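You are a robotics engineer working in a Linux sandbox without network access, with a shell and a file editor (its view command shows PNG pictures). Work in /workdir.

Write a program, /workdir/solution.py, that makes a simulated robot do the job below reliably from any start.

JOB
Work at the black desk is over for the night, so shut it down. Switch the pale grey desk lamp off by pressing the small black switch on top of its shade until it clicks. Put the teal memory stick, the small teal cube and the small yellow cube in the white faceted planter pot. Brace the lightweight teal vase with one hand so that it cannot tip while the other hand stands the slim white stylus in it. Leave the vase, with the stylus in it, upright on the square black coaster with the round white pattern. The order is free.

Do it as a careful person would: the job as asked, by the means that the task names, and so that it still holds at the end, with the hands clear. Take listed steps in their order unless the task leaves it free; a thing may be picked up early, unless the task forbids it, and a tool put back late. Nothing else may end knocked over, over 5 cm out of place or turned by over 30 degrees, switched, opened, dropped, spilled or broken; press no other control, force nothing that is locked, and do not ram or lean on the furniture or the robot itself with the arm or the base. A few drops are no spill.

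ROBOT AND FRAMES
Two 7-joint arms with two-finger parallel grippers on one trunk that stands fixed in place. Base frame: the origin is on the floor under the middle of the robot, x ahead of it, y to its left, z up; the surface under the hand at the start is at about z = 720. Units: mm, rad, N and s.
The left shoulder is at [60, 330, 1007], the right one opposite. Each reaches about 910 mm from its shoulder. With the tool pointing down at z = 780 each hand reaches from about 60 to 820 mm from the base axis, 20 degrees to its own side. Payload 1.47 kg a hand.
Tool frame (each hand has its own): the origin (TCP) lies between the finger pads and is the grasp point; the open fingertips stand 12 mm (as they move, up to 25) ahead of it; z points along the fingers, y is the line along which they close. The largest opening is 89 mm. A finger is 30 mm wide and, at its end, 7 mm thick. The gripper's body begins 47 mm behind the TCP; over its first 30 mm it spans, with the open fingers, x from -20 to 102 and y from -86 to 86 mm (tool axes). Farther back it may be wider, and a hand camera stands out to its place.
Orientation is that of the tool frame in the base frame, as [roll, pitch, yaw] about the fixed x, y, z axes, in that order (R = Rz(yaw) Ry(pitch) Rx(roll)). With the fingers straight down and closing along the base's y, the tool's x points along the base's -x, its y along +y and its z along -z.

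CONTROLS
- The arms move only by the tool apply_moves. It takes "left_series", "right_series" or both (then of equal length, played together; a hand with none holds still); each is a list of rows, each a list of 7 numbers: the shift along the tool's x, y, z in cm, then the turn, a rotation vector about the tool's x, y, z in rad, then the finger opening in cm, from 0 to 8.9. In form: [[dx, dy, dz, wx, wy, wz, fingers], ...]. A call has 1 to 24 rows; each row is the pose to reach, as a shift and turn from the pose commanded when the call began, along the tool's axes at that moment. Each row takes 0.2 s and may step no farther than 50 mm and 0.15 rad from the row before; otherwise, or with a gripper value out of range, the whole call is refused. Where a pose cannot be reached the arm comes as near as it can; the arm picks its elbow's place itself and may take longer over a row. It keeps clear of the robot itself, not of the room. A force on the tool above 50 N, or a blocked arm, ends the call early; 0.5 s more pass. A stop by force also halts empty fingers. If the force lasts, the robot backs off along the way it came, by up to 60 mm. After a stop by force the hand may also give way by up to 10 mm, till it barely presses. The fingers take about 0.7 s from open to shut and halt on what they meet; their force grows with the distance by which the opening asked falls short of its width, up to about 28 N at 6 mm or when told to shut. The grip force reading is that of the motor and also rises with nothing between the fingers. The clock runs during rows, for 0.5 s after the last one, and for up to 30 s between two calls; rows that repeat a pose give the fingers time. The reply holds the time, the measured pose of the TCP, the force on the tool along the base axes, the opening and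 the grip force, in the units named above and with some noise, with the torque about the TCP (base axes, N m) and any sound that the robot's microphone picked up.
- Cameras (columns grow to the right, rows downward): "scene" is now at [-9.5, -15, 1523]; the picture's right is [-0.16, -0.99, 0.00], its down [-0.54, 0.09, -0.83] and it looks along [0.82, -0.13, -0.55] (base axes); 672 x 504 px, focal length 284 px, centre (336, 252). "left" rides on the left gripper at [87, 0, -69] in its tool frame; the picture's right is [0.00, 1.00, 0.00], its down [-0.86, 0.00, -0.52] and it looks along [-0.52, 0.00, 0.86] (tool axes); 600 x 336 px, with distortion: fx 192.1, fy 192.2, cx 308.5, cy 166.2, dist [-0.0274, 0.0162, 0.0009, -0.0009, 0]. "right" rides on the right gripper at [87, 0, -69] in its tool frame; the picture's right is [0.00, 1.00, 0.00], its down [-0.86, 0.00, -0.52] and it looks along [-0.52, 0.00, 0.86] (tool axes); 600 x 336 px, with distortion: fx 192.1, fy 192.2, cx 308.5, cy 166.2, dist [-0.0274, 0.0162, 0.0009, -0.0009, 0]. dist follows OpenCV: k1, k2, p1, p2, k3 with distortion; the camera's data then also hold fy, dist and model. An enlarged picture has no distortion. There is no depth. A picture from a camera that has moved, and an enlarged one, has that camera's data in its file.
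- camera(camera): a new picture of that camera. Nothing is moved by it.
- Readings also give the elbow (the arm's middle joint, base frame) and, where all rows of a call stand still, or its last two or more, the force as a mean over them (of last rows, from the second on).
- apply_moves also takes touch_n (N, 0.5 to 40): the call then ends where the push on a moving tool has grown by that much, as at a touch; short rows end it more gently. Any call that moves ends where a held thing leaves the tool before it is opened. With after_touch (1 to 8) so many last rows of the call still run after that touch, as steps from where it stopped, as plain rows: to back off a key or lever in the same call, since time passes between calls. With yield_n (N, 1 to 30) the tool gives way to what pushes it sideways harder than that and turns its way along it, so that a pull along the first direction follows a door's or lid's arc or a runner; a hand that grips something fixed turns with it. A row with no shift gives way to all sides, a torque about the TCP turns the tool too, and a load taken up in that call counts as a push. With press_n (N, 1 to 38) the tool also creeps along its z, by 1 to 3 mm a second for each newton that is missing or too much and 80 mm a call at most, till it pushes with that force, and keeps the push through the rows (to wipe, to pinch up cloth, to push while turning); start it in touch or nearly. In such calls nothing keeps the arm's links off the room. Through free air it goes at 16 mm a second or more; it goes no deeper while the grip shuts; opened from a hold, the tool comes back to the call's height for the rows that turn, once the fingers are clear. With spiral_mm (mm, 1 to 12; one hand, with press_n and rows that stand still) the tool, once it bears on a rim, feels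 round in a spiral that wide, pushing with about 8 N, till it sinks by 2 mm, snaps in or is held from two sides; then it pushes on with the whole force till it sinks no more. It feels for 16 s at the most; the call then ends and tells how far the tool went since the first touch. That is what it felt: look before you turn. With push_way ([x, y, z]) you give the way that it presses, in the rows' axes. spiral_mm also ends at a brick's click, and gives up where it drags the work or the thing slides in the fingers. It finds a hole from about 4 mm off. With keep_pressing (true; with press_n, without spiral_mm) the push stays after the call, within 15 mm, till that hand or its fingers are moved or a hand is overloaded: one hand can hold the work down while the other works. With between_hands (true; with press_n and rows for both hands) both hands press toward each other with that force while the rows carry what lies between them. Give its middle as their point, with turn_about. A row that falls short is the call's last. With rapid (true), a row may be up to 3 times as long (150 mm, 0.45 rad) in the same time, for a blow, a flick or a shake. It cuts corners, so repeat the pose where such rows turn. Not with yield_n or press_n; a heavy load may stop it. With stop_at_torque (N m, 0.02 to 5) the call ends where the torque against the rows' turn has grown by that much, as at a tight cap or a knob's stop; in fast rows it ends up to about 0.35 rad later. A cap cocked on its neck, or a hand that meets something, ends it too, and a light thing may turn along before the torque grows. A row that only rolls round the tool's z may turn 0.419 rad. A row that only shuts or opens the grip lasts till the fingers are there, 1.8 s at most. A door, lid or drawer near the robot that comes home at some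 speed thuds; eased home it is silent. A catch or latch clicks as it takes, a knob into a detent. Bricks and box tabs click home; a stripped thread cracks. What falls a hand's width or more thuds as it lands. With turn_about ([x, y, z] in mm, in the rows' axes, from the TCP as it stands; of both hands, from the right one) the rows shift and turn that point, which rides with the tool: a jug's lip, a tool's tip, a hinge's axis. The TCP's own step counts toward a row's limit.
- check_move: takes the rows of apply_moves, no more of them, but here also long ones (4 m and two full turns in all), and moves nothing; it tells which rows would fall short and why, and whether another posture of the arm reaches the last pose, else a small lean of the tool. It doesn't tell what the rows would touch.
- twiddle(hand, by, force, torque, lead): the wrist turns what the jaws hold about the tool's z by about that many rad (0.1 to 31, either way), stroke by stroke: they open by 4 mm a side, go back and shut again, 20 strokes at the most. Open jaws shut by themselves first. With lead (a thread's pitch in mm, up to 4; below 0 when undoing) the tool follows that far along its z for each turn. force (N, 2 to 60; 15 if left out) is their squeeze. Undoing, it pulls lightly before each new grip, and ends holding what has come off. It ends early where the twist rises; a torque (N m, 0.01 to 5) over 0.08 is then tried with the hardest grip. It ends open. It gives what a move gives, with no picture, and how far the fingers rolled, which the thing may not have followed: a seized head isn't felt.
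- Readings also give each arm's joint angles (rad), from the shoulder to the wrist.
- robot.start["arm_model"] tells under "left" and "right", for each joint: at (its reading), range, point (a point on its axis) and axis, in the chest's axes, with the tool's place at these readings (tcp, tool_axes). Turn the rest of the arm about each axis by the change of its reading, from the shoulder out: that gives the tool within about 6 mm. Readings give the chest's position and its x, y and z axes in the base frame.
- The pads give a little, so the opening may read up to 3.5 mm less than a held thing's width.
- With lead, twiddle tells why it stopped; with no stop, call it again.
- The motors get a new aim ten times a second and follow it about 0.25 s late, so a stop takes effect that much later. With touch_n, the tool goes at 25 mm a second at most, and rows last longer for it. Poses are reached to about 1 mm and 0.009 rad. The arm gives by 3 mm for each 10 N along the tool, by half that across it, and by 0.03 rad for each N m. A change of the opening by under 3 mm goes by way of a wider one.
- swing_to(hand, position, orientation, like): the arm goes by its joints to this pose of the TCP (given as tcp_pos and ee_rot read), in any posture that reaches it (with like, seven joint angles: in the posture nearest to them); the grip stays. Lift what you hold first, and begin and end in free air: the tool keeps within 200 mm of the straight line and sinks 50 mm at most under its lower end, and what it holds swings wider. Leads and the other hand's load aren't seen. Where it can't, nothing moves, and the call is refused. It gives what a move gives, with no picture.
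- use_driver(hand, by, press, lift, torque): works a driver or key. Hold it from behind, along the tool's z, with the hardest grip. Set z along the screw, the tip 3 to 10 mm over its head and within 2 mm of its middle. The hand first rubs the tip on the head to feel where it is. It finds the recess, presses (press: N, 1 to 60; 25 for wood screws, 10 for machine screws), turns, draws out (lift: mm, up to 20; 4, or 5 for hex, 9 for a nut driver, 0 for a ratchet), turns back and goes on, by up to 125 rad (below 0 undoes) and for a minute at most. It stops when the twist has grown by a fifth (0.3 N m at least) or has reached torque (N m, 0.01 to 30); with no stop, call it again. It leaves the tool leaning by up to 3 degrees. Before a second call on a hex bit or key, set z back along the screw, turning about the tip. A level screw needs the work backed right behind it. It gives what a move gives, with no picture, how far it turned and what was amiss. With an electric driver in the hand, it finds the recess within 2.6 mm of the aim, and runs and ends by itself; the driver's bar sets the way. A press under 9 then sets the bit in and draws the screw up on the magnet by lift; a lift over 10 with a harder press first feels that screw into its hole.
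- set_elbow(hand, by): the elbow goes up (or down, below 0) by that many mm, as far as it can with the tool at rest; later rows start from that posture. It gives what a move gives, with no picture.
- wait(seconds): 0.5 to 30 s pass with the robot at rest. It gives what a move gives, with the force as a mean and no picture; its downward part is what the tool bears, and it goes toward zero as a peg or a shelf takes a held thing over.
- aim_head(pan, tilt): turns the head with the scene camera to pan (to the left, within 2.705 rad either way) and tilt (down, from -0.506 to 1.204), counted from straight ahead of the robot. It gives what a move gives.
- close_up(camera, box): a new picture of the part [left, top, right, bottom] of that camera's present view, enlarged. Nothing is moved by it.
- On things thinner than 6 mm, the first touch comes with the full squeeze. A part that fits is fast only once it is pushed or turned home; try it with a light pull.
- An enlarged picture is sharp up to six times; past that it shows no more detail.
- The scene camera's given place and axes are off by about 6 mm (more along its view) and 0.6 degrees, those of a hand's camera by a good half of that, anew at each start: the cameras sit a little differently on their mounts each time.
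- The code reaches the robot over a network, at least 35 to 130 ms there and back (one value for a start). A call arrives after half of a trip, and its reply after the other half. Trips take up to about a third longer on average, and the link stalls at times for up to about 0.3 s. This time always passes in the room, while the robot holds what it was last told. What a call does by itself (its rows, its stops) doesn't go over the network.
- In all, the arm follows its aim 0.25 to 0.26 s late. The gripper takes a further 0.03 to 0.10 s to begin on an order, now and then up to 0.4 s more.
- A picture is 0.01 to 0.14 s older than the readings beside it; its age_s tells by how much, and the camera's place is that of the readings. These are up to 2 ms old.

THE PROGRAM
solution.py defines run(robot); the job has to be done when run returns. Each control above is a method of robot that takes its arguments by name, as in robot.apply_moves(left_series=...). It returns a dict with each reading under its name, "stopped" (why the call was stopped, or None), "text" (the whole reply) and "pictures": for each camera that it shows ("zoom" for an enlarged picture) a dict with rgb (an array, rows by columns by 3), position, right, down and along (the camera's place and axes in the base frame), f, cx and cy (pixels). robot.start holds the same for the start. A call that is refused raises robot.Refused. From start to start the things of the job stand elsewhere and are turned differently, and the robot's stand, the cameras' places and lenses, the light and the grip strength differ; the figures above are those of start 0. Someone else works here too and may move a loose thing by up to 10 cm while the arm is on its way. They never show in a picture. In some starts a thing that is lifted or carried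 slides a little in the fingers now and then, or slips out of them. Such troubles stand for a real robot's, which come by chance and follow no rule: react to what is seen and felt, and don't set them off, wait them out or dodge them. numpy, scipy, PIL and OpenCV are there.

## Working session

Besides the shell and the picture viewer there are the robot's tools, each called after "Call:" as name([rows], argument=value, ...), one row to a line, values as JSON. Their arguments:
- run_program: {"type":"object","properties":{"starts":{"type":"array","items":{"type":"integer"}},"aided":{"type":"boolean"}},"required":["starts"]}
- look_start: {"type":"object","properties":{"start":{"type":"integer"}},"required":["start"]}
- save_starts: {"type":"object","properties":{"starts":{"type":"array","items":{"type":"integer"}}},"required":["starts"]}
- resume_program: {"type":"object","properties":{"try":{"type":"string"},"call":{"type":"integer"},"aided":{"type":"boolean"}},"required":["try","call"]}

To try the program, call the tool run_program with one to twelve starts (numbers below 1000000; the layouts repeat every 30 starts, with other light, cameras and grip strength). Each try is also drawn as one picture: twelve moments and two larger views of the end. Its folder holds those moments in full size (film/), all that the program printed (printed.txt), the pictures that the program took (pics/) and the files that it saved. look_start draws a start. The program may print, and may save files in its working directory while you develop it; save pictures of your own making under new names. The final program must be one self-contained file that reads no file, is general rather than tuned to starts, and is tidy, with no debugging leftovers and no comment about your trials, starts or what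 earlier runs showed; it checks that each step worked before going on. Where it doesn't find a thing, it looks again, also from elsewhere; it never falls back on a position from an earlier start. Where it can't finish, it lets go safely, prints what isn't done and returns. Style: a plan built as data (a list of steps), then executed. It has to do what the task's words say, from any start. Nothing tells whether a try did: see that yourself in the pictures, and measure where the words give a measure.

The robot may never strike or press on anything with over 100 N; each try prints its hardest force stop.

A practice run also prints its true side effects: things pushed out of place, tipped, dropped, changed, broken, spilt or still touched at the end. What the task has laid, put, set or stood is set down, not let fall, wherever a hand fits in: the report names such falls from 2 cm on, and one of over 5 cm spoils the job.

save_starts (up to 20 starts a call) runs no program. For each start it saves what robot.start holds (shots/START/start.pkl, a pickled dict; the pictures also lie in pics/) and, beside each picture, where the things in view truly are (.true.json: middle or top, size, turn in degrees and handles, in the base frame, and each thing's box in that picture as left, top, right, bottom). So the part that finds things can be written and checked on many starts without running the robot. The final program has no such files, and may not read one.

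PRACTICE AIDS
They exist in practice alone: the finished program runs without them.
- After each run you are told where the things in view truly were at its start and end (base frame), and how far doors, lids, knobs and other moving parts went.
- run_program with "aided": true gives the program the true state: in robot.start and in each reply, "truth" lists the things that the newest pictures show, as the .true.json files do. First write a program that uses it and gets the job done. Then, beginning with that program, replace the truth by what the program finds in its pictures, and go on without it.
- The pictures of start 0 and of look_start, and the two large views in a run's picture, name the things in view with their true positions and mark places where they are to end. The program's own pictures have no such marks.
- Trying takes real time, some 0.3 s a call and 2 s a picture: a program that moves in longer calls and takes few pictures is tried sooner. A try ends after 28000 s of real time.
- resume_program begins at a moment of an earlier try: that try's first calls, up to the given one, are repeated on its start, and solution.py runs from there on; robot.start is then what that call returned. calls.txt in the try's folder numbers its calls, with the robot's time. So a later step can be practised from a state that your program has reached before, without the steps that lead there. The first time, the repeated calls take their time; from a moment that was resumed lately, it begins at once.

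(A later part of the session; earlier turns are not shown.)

Call:
run_program(starts=[31,47,59], aided=true)

```text
start 31: the program ran to its end; ended at 761 s after 379 calls; force stops 1, the hardest at 104 N; side effects: stylus on the floor; laptop stand was pushed out of place; picture: runs/010_start31/film.png
truly, at the start (base frame, mm): memory stick middle [410.0, 7.0, 724.0], turned -169.0 degrees; printed planter middle [493.0, -87.0, 752.0], turned 86.0 degrees; test cube middle [296.0, 39.0, 731.0], turned 56.0 degrees; test cube middle [273.0, -181.0, 731.0], turned 144.0 degrees; printed vase middle [405.0, -209.0, 780.0], turned 83.0 degrees; stylus middle [296.0, -44.0, 724.0], turned -171.0 degrees; coaster middle [590.0, -160.0, 722.0], turned -90.0 degrees; nozzle box middle [348.0, -525.0, 1074.0], turned -86.0 degrees; masking tape roll middle [475.0, -565.0, 1080.0], turned -90.0 degrees; laptop middle [603.0, 206.0, 949.0], turned -102.0 degrees; laptop lid middle [708.0, 184.0, 1131.0], turned to 113.0 degrees (shut 0.0, open 130.0); filament printer print head middle [709.0, -545.0, 1331.0], slid to 0.2 (shut 0.0, open 200.0)
truly, at the end (base frame, mm): memory stick middle [375.0, -93.0, 729.0], turned -141.0 degrees; printed planter middle [494.0, -87.0, 752.0], turned 87.0 degrees; test cube middle [495.0, -88.0, 757.0], turned 110.0 degrees; printed vase middle [591.0, -162.0, 784.0], turned 130.0 degrees; stylus middle [336.0, -55.0, 4.0], turned -53.0 degrees; coaster middle [590.0, -160.0, 722.0], turned -90.0 degrees; nozzle box middle [348.0, -525.0, 1074.0], turned -86.0 degrees; masking tape roll middle [475.0, -565.0, 1080.0], turned -90.0 degrees; mouse middle [343.0, 282.0, 745.0], turned -120.0 degrees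; laptop lid middle [572.0, 212.0, 856.0], turned to 72.4 degrees (shut 0.0, open 130.0); laptop middle [479.0, 274.0, 750.0], turned -123.0 degrees; mouse pad middle [378.0, 224.0, 721.0], turned -100.0 degrees; snack wrapper middle [360.0, 520.0, 723.0]; desk up button middle [226.0, -214.0, 688.0], slid to -0.0 (shut 0.0, open 2.0); desk down button middle [226.0, -192.0, 688.0], slid to -0.0 (shut 0.0, open 2.0); magnet clip middle [635.0, 177.0, 818.0], turned -98.0 degrees
truly, parts that move: laptop lid turns from 0 (shut) to 130 (open) degrees: 113 at the start, 71.6 to 113 on the way, 72.4 at the end; filament printer print head slides from 0 (shut) to 200 (open) mm: 0.2 at the start, 0.2 to 0.2 on the way, 0.2 at the end; desk lamp head turns from -25 (shut) to 30 (open) degrees: 28 at the start, 28 to 28 on the way, 28 at the end; desk lamp arm turns from -40 (shut) to 10 (open) degrees: -25 at the start, -25.3 to -25 on the way, -25.3 at the end; desk lamp switch slides from 0 (shut) to 2 (open) mm: -0 at the start, -0 to -0 on the way, -0 at the end; desk down button slides from 0 (shut) to 2 (open) mm: -0 at the start, -0 to -0 on the way, -0 at the end; desk up button slides from 0 (shut) to 2 (open) mm: -0 at the start, -0 to -0 on the way, -0 at the end; powered speaker volume dial turns from 0 (shut) to 210 (open) degrees: 0 at the start, 0 to 0 on the way, 0 at the end
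hardest at 104 N']
  [364] t=741.1 (0+7s) apply r4 [357.8, -268.6, 788.9] F=[0.1, 0.2, 0.8] w=88.9 q=[-1.9, -0.4, 2.5, 2.3, -0.4, 1.2, 2.6]  ['stops so far: 2, the hardest at 104 N']
  [365] t=742.5 (0+11s) apply r1 [357.7, -268.7, 789.1] F=[0.04, 0.06, 0.04] w=82.3 q=[-1.9, -0.4, 2.5, 2.3, -0.4, 1.2, 2.6]  ['stops so far: 2, the hardest at 104 N']
  [366] t=743.7 (0+8s) apply r3 [355.5, -270.3, 805.3] F=[0.2, -0.7, -0.7] w=82.3 q=[-1.9, -0.4, 2.5, 2.4, -0.4, 1.2, 2.6]  ['stops so far: 2, the hardest at 104 N']
  [367] t=745.4 (0+12s) apply r6 [472.2, -215.5, 807.5] F=[-0.5, -0.2, -0.8] w=82.3 q=[-1.9, -0.5, 2.5, 2.2, -0.7, 1.0, 2.4]  ['stops so far: 2, the hardest at 104 N']
  [368] camera right pic 64
  [369] t=746.8 (0+7s) apply r4 [549.4, -173.8, 808.8] F=[-0.7, 0.6, 0.5] w=82.3 q=[-1.9, -0.5, 2.5, 2.1, -1.0, 0.8, 2.3]  ['stops so far: 2, the hardest at 104 N']
  [370] t=747.8 (0+5s) apply r2 [586.7, -157.3, 811.2] F=[0.6, -0.2, 0.2] w=82.3 q=[-2.0, -0.6, 2.5, 2.1, -1.1, 0.6, 2.3]  ['stops so far: 2, the hardest at 104 N']
  [371] t=750.6 (0+14s) apply r13 [587.9, -159.1, 792.9] F=[0.7, -0.4, 0.0] w=82.3 q=[-2.0, -0.6, 2.5, 2.1, -1.1, 0.6, 2.3] stopped in row 11 (right hand): the force on the tool changed by as much as was asked; the commanded pose now  ['stops so far: 2, the hardest at 104 N']
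  [372] t=751.6 (0+4s) apply r1 [586.9, -159.0, 793.1] F=[-0.05, 0.22, 0.1] w=88.5 q=[-2.0, -0.6, 2.5, 2.1, -1.1, 0.6, 2.3]  ['stops so far: 2, the hardest at 104 N']
  [373] t=754.1 (0+13s) apply r10 [543.6, -122.4, 856.1] F=[-0.3, -0.2, 0.6] w=88.5 q=[-1.8, -0.4, 2.5, 2.2, -1.1, 0.8, 2.2]  ['stops so far: 2, the hardest at 104 N']
  [374] camera right pic 65
== recover
  [375] t=755.0 (0+4s) apply r1 [544.0, -122.3, 856.1] F=[0.15, 0.59, 0.04] w=88.5 q=[-1.8, -0.4, 2.5, 2.2, -1.1, 0.8, 2.2]  ['stops so far: 2, the hardest at 104 N']
  [376] t=756.9 (0+10s) apply r7 [499.7, -86.6, 926.5] F=[-0.2, 0.5, -0.8] w=88.5 q=[-1.7, -0.2, 2.5, 2.2, -1.0, 1.0, 2.2]  ['stops so far: 2, the hardest at 104 N']
== park left
== park right
  [377] t=758.1 (0+6s) apply r1 [499.8, -86.4, 926.8] F=[0.08, -0.16, -0.1] w=39.5 q=[-1.7, -0.2, 2.5, 2.2, -1.0, 1.0, 2.2]  ['stops so far: 2, the hardest at 104 N']
  [378] t=761.2 (1+20s) apply r9 [329.3, -328.5, 1050.9] F=[0.0, 0.6, 0.0] w=39.5 q=[-1.9, 0.7, 2.5, 2.3, -0.7, 1.9, 2.5]  ['stops so far: 2, the hardest at 104 N']
  [379] close_up scene pic 66
Not done: put the memory stick in the planter; stand the stylus in the braced vase.

start 47: the program ran to its end; ended at 280 s after 147 calls; force stops 0; side effects: none; picture: runs/010_start47/film.png
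truly, at the start (base frame, mm): memory stick middle [439.0, -76.0, 724.0], turned -170.0 degrees; printed planter middle [437.0, -9.0, 752.0], turned -102.0 degrees; test cube middle [342.0, 91.0, 731.0], turned -26.0 degrees; test cube middle [622.0, -17.0, 731.0], turned -99.0 degrees; printed vase middle [482.0, -176.0, 780.0], turned -109.0 degrees; stylus middle [339.0, -89.0, 724.0], turned 109.0 degrees; coaster middle [698.0, 8.0, 722.0], turned -90.0 degrees; nozzle box middle [398.0, -475.0, 1074.0], turned -86.0 degrees; masking tape roll middle [525.0, -515.0, 1080.0], turned -90.0 degrees; laptop middle [653.0, 256.0, 949.0], turned -102.0 degrees
truly, at the end (base frame, mm): memory stick middle [443.0, -23.0, 772.0], turned 119.0 degrees; printed planter middle [442.0, -22.0, 752.0], turned -123.0 degrees; test cube middle [444.0, -22.0, 757.0], turned -121.0 degrees; printed vase middle [699.0, 9.0, 784.0], turned 152.0 degrees; stylus middle [701.0, 10.0, 808.0], turned 160.0 degrees; coaster middle [698.0, 8.0, 722.0], turned -90.0 degrees; nozzle box middle [398.0, -475.0, 1074.0], turned -86.0 degrees; masking tape roll middle [525.0, -515.0, 1080.0], turned -90.0 degrees; mouse middle [462.0, 311.0, 745.0], turned -104.0 degrees; laptop middle [653.0, 256.0, 949.0], turned -102.0 degrees; mouse pad middle [450.0, 263.0, 721.0], turned -101.0 degrees; magnet clip middle [612.0, 362.0, 818.0], turned -102.0 degrees; magnet clip middle [574.0, 183.0, 818.0], turned -102.0 degrees; desk up button middle [276.0, -164.0, 688.0], slid to -0.0 (shut 0.0, open 2.0); desk down button middle [276.0, -142.0, 688.0], slid to -0.0 (shut 0.0, open 2.0); snack wrapper middle [410.0, 570.0, 723.0]
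truly, parts that move: desk lamp head turns from -25 (shut) to 30 (open) degrees: 28 at the start, 28 to 28 on the way, 28 at the end; filament printer print head slides from 0 (shut) to 200 (open) mm: 0.2 at the start, 0.2 to 0.2 on the way, 0.2 at the end; desk lamp arm turns from -40 (shut) to 10 (open) degrees: -25 at the start, -25 to -25 on the way, -25 at the end; desk lamp switch slides from 0 (shut) to 2 (open) mm: -0 at the start, -0 to -0 on the way, -0 at the end; desk down button slides from 0 (shut) to 2 (open) mm: -0 at the start, -0 to -0 on the way, -0 at the end; desk up button slides from 0 (shut) to 2 (open) mm: -0 at the start, -0 to -0 on the way, -0 at the end; powered speaker volume dial turns from 0 (shut) to 210 (open) degrees: 0 at the start, 0 to 0 on the way, 0 at the end; game console power button slides from 0 (shut) to 2 (open) mm: -0 at the start, -0 to -0 on the way, -0 at the end
0+3s) apply r1 [587.0, -47.4, 851.1] F=[0.13, -0.17, 0.31] w=89.0 q=[0.6, 0.5, -0.4, 2.0, 1.5, 1.0, -2.2]  
  [130] camera right pic 24
  [131] t=256.5 (0+7s) apply r6 [594.6, 13.1, 811.2] F=[0.6, -0.3, 0.1] w=89.0 q=[0.7, 0.6, -0.3, 1.9, 1.7, 0.9, -2.3]  
  [132] t=257.9 (0+5s) apply r4 [596.0, 11.7, 787.5] F=[-0.2, 0.0, 0.2] w=89.0 q=[0.7, 0.7, -0.3, 1.8, 1.7, 0.9, -2.3]  
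  [133] t=259.4 (0+5s) apply r1 [595.8, 11.8, 787.8] F=[-0.08, -0.27, 0.42] w=82.2 q=[0.7, 0.7, -0.3, 1.8, 1.7, 0.9, -2.3]  
      MOVED stylus [591.0, 11.0, 807.0] -> [598.0, 9.0, 807.0]
  [134] t=260.5 (0+10s) apply r3 [595.5, 12.1, 807.0] F=[-0.3, -0.3, -1.0] w=82.2 q=[0.7, 0.7, -0.3, 1.9, 1.7, 0.9, -2.3]  
      MOVED stylus [598.0, 9.0, 807.0] -> [598.0, 9.0, 826.0]
  [135] camera right pic 25
  [136] t=261.7 (0+9s) apply r3 [628.1, -20.7, 805.5] F=[0.4, -0.5, -0.8] w=82.2 q=[0.7, 0.6, -0.3, 1.9, 2.0, 0.7, -2.3]  
      MOVED stylus [597.0, 9.0, 826.0] -> [628.0, -24.0, 825.0]
  [137] t=263.5 (0+13s) apply r5 [677.1, -12.0, 810.0] F=[0.3, 0.2, -0.8] w=82.2 q=[0.9, 0.8, -0.4, 1.7, 2.6, 0.2, -2.3]  
      MOVED stylus [628.0, -24.0, 825.0] -> [674.0, -9.0, 829.0]
  [138] t=264.4 (0+7s) apply r2 [696.2, 6.6, 809.3] F=[-0.3, 0.4, -1.1] w=82.2 q=[1.0, 0.9, -0.5, 1.4, 2.8, 0.0, -2.3]  
      MOVED stylus [674.0, -9.0, 829.0] -> [693.0, 10.0, 828.0]
  [139] t=267.3 (0+20s) apply r12 [696.2, 7.8, 792.3] F=[-0.9, 0.6, 0.9] w=81.7 q=[1.0, 1.0, -0.6, 1.4, 2.7, 0.1, -2.2] stopped in row 11 (right hand): the force on the tool changed by as much as was asked; the commanded pose now  
      MOVED stylus [693.0, 10.0, 828.0] -> [701.0, 10.0, 809.0]
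  [140] t=268.2 (0+7s) apply r1 [696.2, 7.7, 792.2] F=[-0.16, 0.08, 0.27] w=88.7 q=[1.0, 1.0, -0.6, 1.4, 2.7, 0.1, -2.2]  
  [141] t=270.8 (0+15s) apply r10 [642.1, -12.5, 855.0] F=[-0.2, -0.6, 0.7] w=88.7 q=[1.2, 0.7, -0.7, 1.7, 2.7, 0.1, -2.2]  
  [142] camera right pic 26
== recover
  [143] t=271.6 (0+1s) apply r1 [642.4, -12.4, 854.8] F=[0.01, 0.21, -0.08] w=88.7 q=[1.2, 0.7, -0.7, 1.7, 2.7, 0.1, -2.2]  
  [144] t=273.4 (0+3s) apply r6 [589.8, -32.5, 912.1] F=[-0.6, 0.5, 0.9] w=88.7 q=[1.5, 0.5, -0.9, 2.0, 2.7, 0.0, -2.2]  
== park left
== park right
  [145] t=274.6 (0+2s) apply r1 [589.9, -32.4, 912.1] F=[0.1, 0.15, 0.24] w=40.4 q=[1.5, 0.5, -0.9, 2.0, 2.7, 0.0, -2.2]  
  [146] t=280.1 (1+9s) apply r22 [328.0, -329.1, 1047.9] F=[0.1, 0.6, -0.3] w=40.4 q=[0.8, -0.4, -0.4, 2.2, -0.5, 1.8, -0.5]  
  [147] close_up scene pic 27
The desk is shut down.

start 59: the program ran to its end; ended at 248 s after 131 calls; force stops 0; side effects: none; picture: runs/010_start59/film.png
truly, at the start (base frame, mm): memory stick middle [495.0, -168.0, 724.0], turned -31.0 degrees; printed planter middle [517.0, -364.0, 752.0], turned -170.0 degrees; test cube middle [406.0, -226.0, 731.0], turned -8.0 degrees; test cube middle [496.0, -470.0, 731.0], turned -54.0 degrees; printed vase middle [368.0, -441.0, 780.0], turned 130.0 degrees; stylus middle [377.0, -344.0, 724.0], turned -135.0 degrees; coaster middle [650.0, -445.0, 722.0], turned -130.0 degrees; masking tape roll middle [219.0, -735.0, 1080.0], turned -135.0 degrees; nozzle box middle [158.0, -617.0, 1074.0], turned -131.0 degrees; filament printer power button middle [140.0, -890.0, 1089.0], slid to -0.0 (shut 0.0, open 2.0); filament printer heat button middle [101.0, -946.0, 1103.0], slid to -0.0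 (shut 0.0, open 2.0); filament printer print head middle [399.0, -887.0, 1331.0], slid to 0.2 (shut 0.0, open 200.0); printed jug middle [-65.0, -854.0, 1165.0], turned -135.0 degrees; filament printer bed middle [283.0, -990.0, 1138.0], slid to 0.0 (shut -70.0, open 50.0); filament printer load button middle [73.0, -974.0, 1103.0], slid to -0.0 (shut 0.0, open 2.0); filament printer gantry arm middle [302.0, -1041.0, 1334.0], slid to -0.1 (shut -115.0, open 50.0)
truly, at the end (base frame, mm): memory stick middle [511.0, -377.0, 772.0], turned -140.0 degrees; printed planter middle [512.0, -379.0, 752.0], turned 170.0 degrees; test cube middle [513.0, -381.0, 757.0], turned -11.0 degrees; printed vase middle [648.0, -444.0, 784.0], turned 150.0 degrees; stylus middle [647.0, -443.0, 810.0], turned 128.0 degrees; coaster middle [650.0, -445.0, 722.0], turned -131.0 degrees; nozzle box middle [158.0, -617.0, 1074.0], turned -131.0 degrees; masking tape roll middle [219.0, -735.0, 1080.0], turned -135.0 degrees
truly, parts that move: filament printer power button slides from 0 (shut) to 2 (open) mm: -0 at the start, -0 to -0 on the way, -0 at the end; filament printer heat button slides from 0 (shut) to 2 (open) mm: -0 at the start, -0 to -0 on the way, -0 at the end; filament printer print head slides from 0 (shut) to 200 (open) mm: 0.2 at the start, 0.2 to 0.2 on the way, 0.2 at the end; filament printer bed slides from -70 (shut) to 50 (open) mm: 0 at the start, 0 to 0 on the way, 0 at the end; filament printer load button slides from 0 (shut) to 2 (open) mm: -0 at the start, -0 to -0 on the way, -0 at the end; filament printer gantry arm slides from -115 (shut) to 50 (open) mm: -0.1 at the start, -0.1 to -0.1 on the way, -0.1 at the end; desk lamp head turns from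 -25 (shut) to 30 (open) degrees: 28 at the start, 28 to 28 on the way, 28 at the end; desk lamp arm turns from -40 (shut) to 10 (open) degrees: -25 at the start, -25 to -25 on the way, -25 at the end
0, -0.2, 1.7, 1.5, -0.9, -0.4]  
  [117] t=226.1 (0+3s) apply r3 [646.2, -270.6, 804.4] F=[-0.9, -0.2, -1.1] w=82.8 q=[0.7, 1.0, -0.2, 1.7, 1.5, -0.9, -0.4]  
      MOVED stylus [647.0, -271.0, 806.0] -> [648.0, -271.0, 823.0]
  [118] t=227.3 (0+4s) apply r3 [614.6, -328.6, 806.9] F=[0.5, 0.1, -1.7] w=82.8 q=[0.7, 0.9, -0.3, 2.1, 1.3, -0.9, -0.2]  
      MOVED stylus [648.0, -271.0, 823.0] -> [615.0, -330.0, 825.0]
  [119] camera right pic 23
  [120] t=228.6 (0+8s) apply r3 [616.4, -384.9, 807.7] F=[-0.3, 0.8, -0.1] w=82.8 q=[0.6, 0.9, -0.3, 2.2, 1.1, -0.9, -0.0]  
      MOVED stylus [615.0, -330.0, 825.0] -> [617.0, -386.0, 826.0]
  [121] t=230.0 (0+10s) apply r4 [648.0, -443.2, 809.9] F=[0.4, 0.9, -0.4] w=82.8 q=[0.5, 0.9, -0.4, 2.1, 1.0, -0.8, 0.0]  
      MOVED memory stick [516.0, -363.0, 772.0] -> [511.0, -377.0, 772.0]
      MOVED printed planter [517.0, -364.0, 752.0] -> [512.0, -379.0, 752.0]
      MOVED test cube [517.0, -365.0, 735.0] -> [511.0, -379.0, 735.0]
      MOVED test cube2 [519.0, -366.0, 757.0] -> [513.0, -381.0, 757.0]
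      MOVED stylus [617.0, -386.0, 826.0] -> [649.0, -443.0, 828.0]
  [122] t=232.4 (0+16s) apply r13 [646.8, -443.0, 797.4] F=[0.2, 0.4, -1.0] w=82.8 q=[0.5, 0.9, -0.4, 2.1, 1.0, -0.8, 0.1] stopped in row 9 (right hand): the force on the tool changed by as much as was asked; the commanded pose now l 
      MOVED stylus [649.0, -443.0, 828.0] -> [648.0, -443.0, 815.0]
  [123] t=233.4 (0+7s) apply r1 [646.9, -442.8, 797.5] F=[-0.02, 0.43, 0.02] w=88.7 q=[0.5, 0.9, -0.4, 2.1, 1.0, -0.8, 0.1]  
      MOVED stylus [648.0, -443.0, 815.0] -> [647.0, -443.0, 810.0]
  [124] t=236.0 (0+14s) apply r10 [597.6, -402.7, 848.4] F=[0.3, 0.4, -0.1] w=88.7 q=[0.6, 0.7, -0.3, 2.3, 1.1, -0.9, -0.0]  
  [125] camera right pic 24
== recover
  [126] t=237.0 (0+1s) apply r1 [597.6, -402.7, 848.3] F=[-0.21, -0.31, -0.2] w=88.7 q=[0.6, 0.7, -0.3, 2.3, 1.1, -0.9, -0.0]  
  [127] t=238.8 (0+3s) apply r6 [548.9, -360.5, 889.1] F=[-0.6, 0.0, 0.3] w=88.7 q=[0.7, 0.5, -0.3, 2.4, 1.3, -0.9, -0.2]  
== park left
== park right
  [128] t=240.0 (0+1s) apply r1 [548.6, -360.9, 888.9] F=[0.05, 0.19, -0.08] w=39.9 q=[0.7, 0.5, -0.3, 2.4, 1.3, -0.9, -0.2]  
  [129] t=246.3 (1+10s) apply r24 [374.1, -338.3, 1197.7] F=[0.1, 0.4, 0.2] w=39.9 q=[0.7, -0.7, -0.6, 1.9, -0.1, 1.7, -2.0]  
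  [130] t=247.5 (0+2s) apply r3 [329.6, -329.6, 1229.8] F=[0.4, -0.9, 0.3] w=39.9 q=[0.8, -0.6, -0.4, 1.7, -0.2, 2.0, -2.1]  
  [131] close_up scene pic 25
The desk is shut down.
```

```bash
cd /workdir; cat /tmp/top.txt; cut -c1-250 /tmp/all.txt; grep -n "^Setback\|MOVED\|^==" runs/010_start31/printed.txt | cut -c1-150 | head -120
```

```text
top - 20:28:23 up  2:26,  0 users,  load average: 0.97, 0.96, 1.12
Tasks: 84 total, 2 running, 82 sleep, 0 d-sleep, 0 stopped, 0 zombie
%Cpu(s): 51.2 us,  2.4 sy,  0.0 ni, 46.3 id,  0.0 wa,  0.0 hi,  0.0 si,  0.0 st 
MiB Mem :   3987.3 total,   3369.8 free,    586.4 used,    248.0 buff/cache     
MiB Swap:      0.0 total,      0.0 free,      0.0 used.   3400.8 avail Mem 

  PID USER      PR  NI    VIRT    RES    SHR S  %CPU  %MEM     TIME+ COMMAND
 2839 agent     20   0  479984 164980  53508 R  97.2   4.0   3:19.11 python3.13
 2853 root      20   0       0      0      0 I   4.9   0.0   0:00.86 kdamond.0
    1 root      10 -10   71140  15960   9976 S   0.0   0.4   0:28.47 process_a+
    2 root      20   0       0      0      0 S   0.0   0.0   0:00.00 kthreadd
    3 root      20   0       0      0      0 S   0.0   0.0   0:00.00 pool_work+
    4 root       0 -20       0      0      0 I   0.0   0.0   0:00.00 kworker/R+
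    5 root       0 -20       0      0      0 I   0.0   0.0   0:00.00 kworker/R+
    6 root       0 -20       0      0      0 I   0.0   0.0   0:00.00 kworker/R+
0 ok sim 171 cpu 30 calls 115 swings 0 {'gap': 23.8, 'lead': 13.0, 'strain': 0.3} short 0 ['[405.  -5. 720.]'] []
1 ok sim 189 cpu 30 calls 117 swings 0 {'gap': 17.6, 'lead': 6.3, 'strain': 0.2} short 0 ['[355.  45. 720.]'] []
2 ok sim 151 cpu 23 calls 101 swings 0 {'gap': 11.8, 'lead': -12.7, 'strain': 0.0} short 0 [] []
3 ok sim 169 cpu 25 calls 114 swings 0 {'gap': 10.6, 'lead': 10.7, 'strain': 0.0} short 0 ['[ 475. -110.  720.]'] []
4 ok sim 183 cpu 34 calls 116 swings 0 {'gap': 17.1, 'lead': -24.2, 'strain': 0.0} short 0 ['[335. -10. 720.]'] []
5 ok sim 175 cpu 29 calls 114 swings 0 {'gap': 14.7, 'lead': -9.8, 'strain': 0.1} short 0 ['[ 440. -110.  720.]'] []
6 ok sim 181 cpu 25 calls 115 swings 0 {'gap': 14.2, 'lead': 20.5, 'strain': 0.3} short 0 ['[475. -10. 720.]'] []
7 ok sim 148 cpu 20 calls 101 swings 0 {'gap': 0.4, 'lead': -12.1, 'strain': 0.2} short 0 [] []
8 ok sim 162 cpu 38 calls 106 swings 0 {'gap': 6.3, 'lead': 27.2, 'strain': 0.9} short 0 [] []
9 ok sim 171 cpu 37 calls 115 swings 2 {'gap': 25.7, 'lead': 17.5, 'strain': 0.2} short 0 ['[320.  45. 720.]'] []
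10 ok sim 180 cpu 38 calls 116 swings 0 {'gap': 20.2, 'lead': 24.7, 'strain': 0.0} short 0 ['[405.  45. 720.]'] []
11 ok sim 172 cpu 33 calls 114 swings 0 {'gap': 11.2, 'lead': -17.8, 'strain': 0.0} short 0 ['[405.  -5. 720.]'] []
12 ok sim 171 cpu 34 calls 114 swings 0 {'gap': 22.9, 'lead': 6.6, 'strain': 0.0} short 0 ['[370. -45. 720.]'] []
13 ok sim 172 cpu 30 calls 115 swings 0 {'gap': 7.9, 'lead': -12.1, 'strain': 0.1} short 0 ['[355.  95. 720.]'] []
14 ok sim 151 cpu 27 calls 103 swings 0 {'gap': 15.9, 'lead': -15.0, 'strain': 0.4} short 0 [] []
15 ok sim 175 cpu 34 calls 115 swings 0 {'gap': 18.1, 'lead': 12.3, 'strain': 0.2} short 0 ['[335. -60. 720.]'] []
16 ok sim 176 cpu 41 calls 117 swings 0 {'gap': 7.0, 'lead': -12.2, 'strain': 0.0} short 0 ['[370. -60. 720.]'] []
17 ok sim 192 cpu 31 calls 126 swings 0 {'gap': -4.3, 'lead': -11.7, 'strain': 0.0} short 0 ['', '[405.  95. 720.]'] []
18 ok sim 182 cpu 31 calls 116 swings 0 {'gap': 10.9, 'lead': 30.5, 'strain': 0.0} short 0 ['[355.  45. 720.]'] []
19 ok sim 178 cpu 34 calls 115 swings 0 {'gap': 11.0, 'lead': 4.0, 'strain': 0.2} short 0 ['[405.  95. 720.]'] []
20 ok sim 189 cpu 31 calls 118 swings 0 {'gap': -2.0, 'lead': 28.5, 'strain': 0.4} short 0 ['[355.  45. 720.]'] []
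21 ok sim 178 cpu 40 calls 116 swings 1 {'gap': 19.1, 'lead': 27.2, 'strain': 0.0} short 0 ['[405.  -5. 720.]'] []
22 ok sim 160 cpu 33 calls 102 swings 0 {'gap': 11.8, 'lead': -14.9, 'strain': 0.9} short 0 [] []
23 ok sim 181 cpu 36 calls 115 swings 0 {'gap': 9.1, 'lead': -16.8, 'strain': 0.3} short 0 ['[320.  95. 720.]'] []
24 ok sim 177 cpu 35 calls 116 swings 0 {'gap': 16.5, 'lead': 3.5, 'strain': 0.1} short 0 ['[405.  45. 720.]'] []
25 ok sim 195 cpu 36 calls 121 swings 2 {'gap': 7.4, 'lead': 8.3, 'strain': 0.4} short 0 ['[ 285. -235.  720.]'] []
26 ok sim 170 cpu 36 calls 113 swings 0 {'gap': 12.1, 'lead': -14.7, 'strain': 0.3} short 0 ['[ 320. -110.  720.]'] []
27 ok sim 194 cpu 37 calls 117 swings 0 {'gap': 8.6, 'lead': 14.0, 'strain': 0.3} short 0 ['[355.  95. 720.]'] []
28 ok sim 189 cpu 31 calls 117 swings 0 {'gap': 20.5, 'lead': 15.2, 'strain': 0.3} short 0 ['[355.  45. 720.]'] []
29 ok sim 178 cpu 31 calls 116 swings 1 {'gap': -18.2, 'lead': -7.9, 'strain': 0.1} short 0 ['[ 590. -244.  720.]'] []
30 ok sim 192 cpu 35 calls 131 swings 1 {'gap': 13.4, 'lead': -9.0, 'strain': 0.0} short 0 ['[ 475. -110.  720.]'] ['move teal cube [ 302. -164.] [ 360. -176.]', 'slip teal cube [ 575. -128.] [ 554. -174.]', 'Setback: the right hand did not arrive: t
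31 ok sim 213 cpu 36 calls 131 swings 2 {'gap': 20.1, 'lead': 6.3, 'strain': 0.1} short 0 ['[355.  45. 720.]'] ['slip teal cube [465. -97.] [411. -86.]', 'Setback: the right hand did not arrive: the held thing left the tool.', 'move vase [ 405. -209.
32 ok sim 202 cpu 48 calls 145 swings 0 {'gap': 17.1, 'lead': -15.2, 'strain': 0.2} short 0 ['[ 590. -160.  724.]', '[355.  45. 720.]'] ['move stylus [404. -10.] [475.  27.]', 'move stylus [475.  27.] [433. -57.]', 'Setback: the right hand did not ar
33 ok sim 193 cpu 41 calls 131 swings 2 {'gap': 12.1, 'lead': 9.0, 'strain': 0.3} short 0 ['[ 405. -110.  720.]'] ['move vase [ 497. -325.] [ 448. -350.]', 'move vase [ 405. -110.] [448. -67.]', 'slip stylus [392. -69.] [366. -22.]', 'Setback: the ri
34 ok sim 198 cpu 41 calls 128 swings 0 {'gap': 17.1, 'lead': -24.2, 'strain': 0.1} short 0 ['[335. -10. 720.]'] ['move teal cube [311.  88.] [365.  78.]', 'move stylus [412. -65.] [484.  -3.]', 'slip stylus [331. -33.] [359. -82.]', 'Setback: the ri
35 ok sim 198 cpu 45 calls 135 swings 0 {'gap': 14.7, 'lead': -9.8, 'strain': 0.3} short 0 ['[ 335. -285.  720.]'] ['slip teal cube [542. -74.] [522. -23.]', 'Setback: the right hand did not arrive: the held thing left the tool.', 'Setback: the right
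36 ok sim 183 cpu 37 calls 119 swings 0 {'gap': 18.1, 'lead': 24.0, 'strain': 0.2} short 0 ['[405.  95. 720.]'] ['move memory stick [413.  98.] [477.  96.]', 'move teal cube [ 404. -140.] [437. -90.]']
37 ok sim 172 cpu 26 calls 105 swings 0 {'gap': 12.5, 'lead': 4.1, 'strain': 0.3} short 0 [] ['move vase [ 392. -244.] [ 351. -191.]', 'move vase [ 351. -191.] [ 361. -245.]']
38 ok sim 153 cpu 31 calls 102 swings 0 {'gap': 13.2, 'lead': 23.8, 'strain': 0.6} short 0 [] []
39 ok sim 200 cpu 41 calls 124 swings 0 {'gap': 18.0, 'lead': 14.2, 'strain': 0.2} short 0 ['[355.  45. 720.]'] ['move vase [ 437. -230.] [ 485. -294.]', 'move vase [355.  45.] [353.  98.]']
40 ok sim 183 cpu 37 calls 115 swings 0 {'gap': 26.3, 'lead': 26.5, 'strain': 0.3} short 0 ['[405.  45. 720.]'] ['Setback: the right hand did not arrive: the held thing left the tool.']
41 ok sim 193 cpu 40 calls 120 swings 0 {'gap': 8.4, 'lead': -16.5, 'strain': 0.0} short 0 ['[405.  -5. 720.]'] ['move planter [576. -93.] [522. -48.]', 'move stylus [ 326. -259.] [ 386. -247.]']
42 ok sim 175 cpu 30 calls 115 swings 0 {'gap': 14.8, 'lead': -0.0, 'strain': 0.3} short 0 ['[370. -10. 720.]'] []
43 ok sim 174 cpu 37 calls 117 swings 0 {'gap': 3.9, 'lead': -5.1, 'strain': 0.0} short 0 ['[355.  95. 720.]'] ['Setback: the right hand did not arrive: the held thing left the tool.', 'move vase [ 532. -245.] [ 590. -208.]']
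44 ok sim 201 cpu 52 calls 132 swings 0 {'gap': -4.3, 'lead': -14.6, 'strain': 0.2} short 0 ['', '[ 475. -345.  720.]'] ['move teal cube [ 432. -247.] [ 338. -218.]', 'move vase [ 471. -443.] [ 543. -504.]', 'Setback: the hands have no room to work t
45 ok sim 172 cpu 36 calls 115 swings 0 {'gap': 21.5, 'lead': 10.8, 'strain': 0.1} short 0 ['[ 405. -270.  720.]'] []
46 ok sim 166 cpu 43 calls 113 swings 0 {'gap': 12.6, 'lead': -12.2, 'strain': 0.4} short 0 ['[405. -60. 720.]'] []
47 ok sim 192 cpu 37 calls 127 swings 0 {'gap': -4.2, 'lead': -14.9, 'strain': 0.0} short 0 ['[405.  95. 720.]'] ['move memory stick [439. -76.] [393. -98.]', 'Setback: the right fingers missed the memory stick.']
48 ok sim 186 cpu 33 calls 121 swings 0 {'gap': 10.9, 'lead': 30.5, 'strain': 0.0} short 0 ['[320.  45. 720.]'] ['move memory stick [282.  -5.] [315.  25.]', 'move vase [ 510. -278.] [ 488. -243.]']
49 ok sim 211 cpu 42 calls 133 swings 0 {'gap': 11.0, 'lead': 4.0, 'strain': 0.0} short 0 ['[405.  95. 720.]'] ['slip memory stick [437. -11.] [394.  15.]', 'Setback: the right hand did not arrive: the held thing left the tool.', 'move vase [ 516. -1
50 ok sim 185 cpu 36 calls 116 swings 0 {'gap': -2.0, 'lead': 28.5, 'strain': 0.2} short 0 ['[355.  45. 720.]'] []
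51 ok sim 177 cpu 36 calls 116 swings 0 {'gap': 15.9, 'lead': 27.2, 'strain': 0.3} short 0 ['[ 405. -110.  720.]'] ['move vase [ 466. -278.] [ 533. -328.]', 'move vase [ 405. -110.] [431. -46.]']
52 ok sim 187 cpu 35 calls 120 swings 0 {'gap': 11.7, 'lead': -14.9, 'strain': 0.6} short 0 ['[320. -55. 720.]'] ['move memory stick [ 382. -222.] [ 470. -191.]']
53 ok sim 185 cpu 37 calls 118 swings 0 {'gap': 6.2, 'lead': -16.8, 'strain': 0.3} short 0 ['[320. -10. 720.]'] ['move teal cube [290.  51.] [360.   9.]', 'move vase [320. -10.] [355.  12.]']
54 ok sim 188 cpu 38 calls 122 swings 3 {'gap': 16.6, 'lead': 3.7, 'strain': 0.0} short 0 ['[405. -60. 720.]'] ['move memory stick [399. -77.] [ 397. -125.]', 'move vase [ 485. -261.] [ 569. -309.]']
55 ok sim 163 cpu 33 calls 107 swings 0 {'gap': 17.8, 'lead': 4.8, 'strain': 0.1} short 0 [] ['move teal cube [591. -62.] [510. -88.]', 'move stylus [ 300. -120.] [ 358. -102.]']
56 ok sim 167 cpu 30 calls 113 swings 0 {'gap': 12.1, 'lead': -14.7, 'strain': 0.2} short 0 ['[ 320. -110.  720.]'] ['Setback: the right hand did not arrive: the held thing left the tool.', 'move memory stick [ 349. -197.] [ 280. -237.]', 'move vase 
57 ok sim 195 cpu 32 calls 122 swings 0 {'gap': 8.3, 'lead': 14.8, 'strain': 0.0} short 0 ['[355.  95. 720.]'] ['move vase [ 460. -200.] [ 394. -142.]']
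58 ok sim 188 cpu 38 calls 117 swings 0 {'gap': 13.9, 'lead': 15.2, 'strain': 0.6} short 0 ['[355.  45. 720.]'] ['move teal cube [241. 145.] [286. 128.]', 'move vase [ 572. -264.] [ 526. -296.]']
59 ok sim 196 cpu 49 calls 128 swings 4 {'gap': -18.2, 'lead': -5.8, 'strain': 0.2} short 0 ['[ 590. -244.  720.]'] ['slip stylus [ 485. -248.] [ 467. -295.]', 'Setback: the right hand did not arrive: the held thing left the tool.']
3:== switch_lamp_off
18:== stow teal cube
19:== park left
20:== park right
23:== pick teal cube 
39:== stow yellow cube
40:== pick yellow cube 
56:== stow memory stick
57:== pick memory stick 
63:      MOVED memory stick [410.0, 7.0, 724.0] -> [413.0, 9.0, 726.0]
66:Setback: the right hand did not arrive: stopped in row 8 (right hand): the held thing left the tool; the commanded pose is now the measured one.
67:== recover
70:      MOVED memory stick [393.0, -51.0, 728.0] -> [410.0, -59.0, 727.0]
71:      MOVED stylus [297.0, -45.0, 724.0] -> [301.0, -45.0, 724.0]
72:== park left
73:== park right
75:      MOVED memory stick [410.0, -59.0, 727.0] -> [374.0, -97.0, 729.0]
77:== stow memory stick
78:== pick memory stick 
85:Setback: the right fingers missed the memory stick.
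86:== recover
89:== park left
90:== park right
93:== stow memory stick
94:== pick memory stick 
101:Setback: the right fingers missed the memory stick.
102:== recover
105:== park left
106:== park right
109:== stand_stylus
110:== carry_vase [355.  45. 720.]
124:== pick stylus 
132:      MOVED stylus [300.0, -43.0, 724.0] -> [295.0, -60.0, 770.0]
133:Setback: the right fingers missed the stylus.
134:== recover
136:      MOVED stylus [295.0, -60.0, 770.0] -> [313.0, -53.0, 724.0]
138:== park left
139:== park right
142:== stand_stylus
143:== pick stylus 
150:      MOVED stylus [313.0, -55.0, 724.0] -> [336.0, -55.0, 4.0]
153:== brace_vase 
160:== lower_stylus [-138.   -0.   56.] [-1. -0.  0.]
166:Setback: the right hand did not arrive: stopped in row 8 (left hand): the arm was blocked (hand on something outside); the commanded pose is now t
167:== recover
168:== put_aside
178:== park left
181:== park right
184:== stand_stylus
185:== pick stylus 
190:Setback: the fingers came down on something beside the stylus.
191:== recover
194:== park left
195:== park right
198:== carry_vase [ 590. -160.  724.]
216:== recover
219:== park left
220:== park right
224:== stow memory stick
225:== pick memory stick 
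233:Setback: the right fingers missed the memory stick.
234:== recover
237:== park left
238:== park right
242:== stow memory stick
243:== pick memory stick 
251:Setback: the right fingers missed the memory stick.
252:== recover
255:== park left
256:== park right
259:== stow memory stick
260:== pick memory stick 
267:Setback: the right fingers missed the memory stick.
268:== recover
271:== park left
272:== park right
275:== stand_stylus
276:== carry_vase [ 355. -270.  720.]
291:== pick stylus 
299:Setback: the right fingers missed the stylus.
300:== recover
303:== park left
304:== park right
307:== stand_stylus
308:== carry_vase [ 355. -270.  720.]
322:== pick stylus 
330:Setback: the right fingers missed the stylus.
331:== recover
334:== park left
335:== park right
338:== stand_stylus
339:== pick stylus 
346:Setback: the right fingers missed the stylus.
347:== recover
350:== park left
351:== park right
354:== carry_vase [ 590. -160.  724.]
371:== recover
374:== park left
375:== park right
379:== stow memory stick
380:== pick memory stick 
387:Setback: the right fingers missed the memory stick.
388:== recover
391:== park left
392:== park right
395:== stow memory stick
396:== pick memory stick 
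403:Setback: the right fingers missed the memory stick.
404:== recover
407:== park left
408:== park right
411:== stow memory stick
412:== pick memory stick 
419:Setback: the right fingers missed the memory stick.
420:== recover
423:== park left
424:== park right
427:== stand_stylus
428:== carry_vase [ 390. -270.  720.]
```

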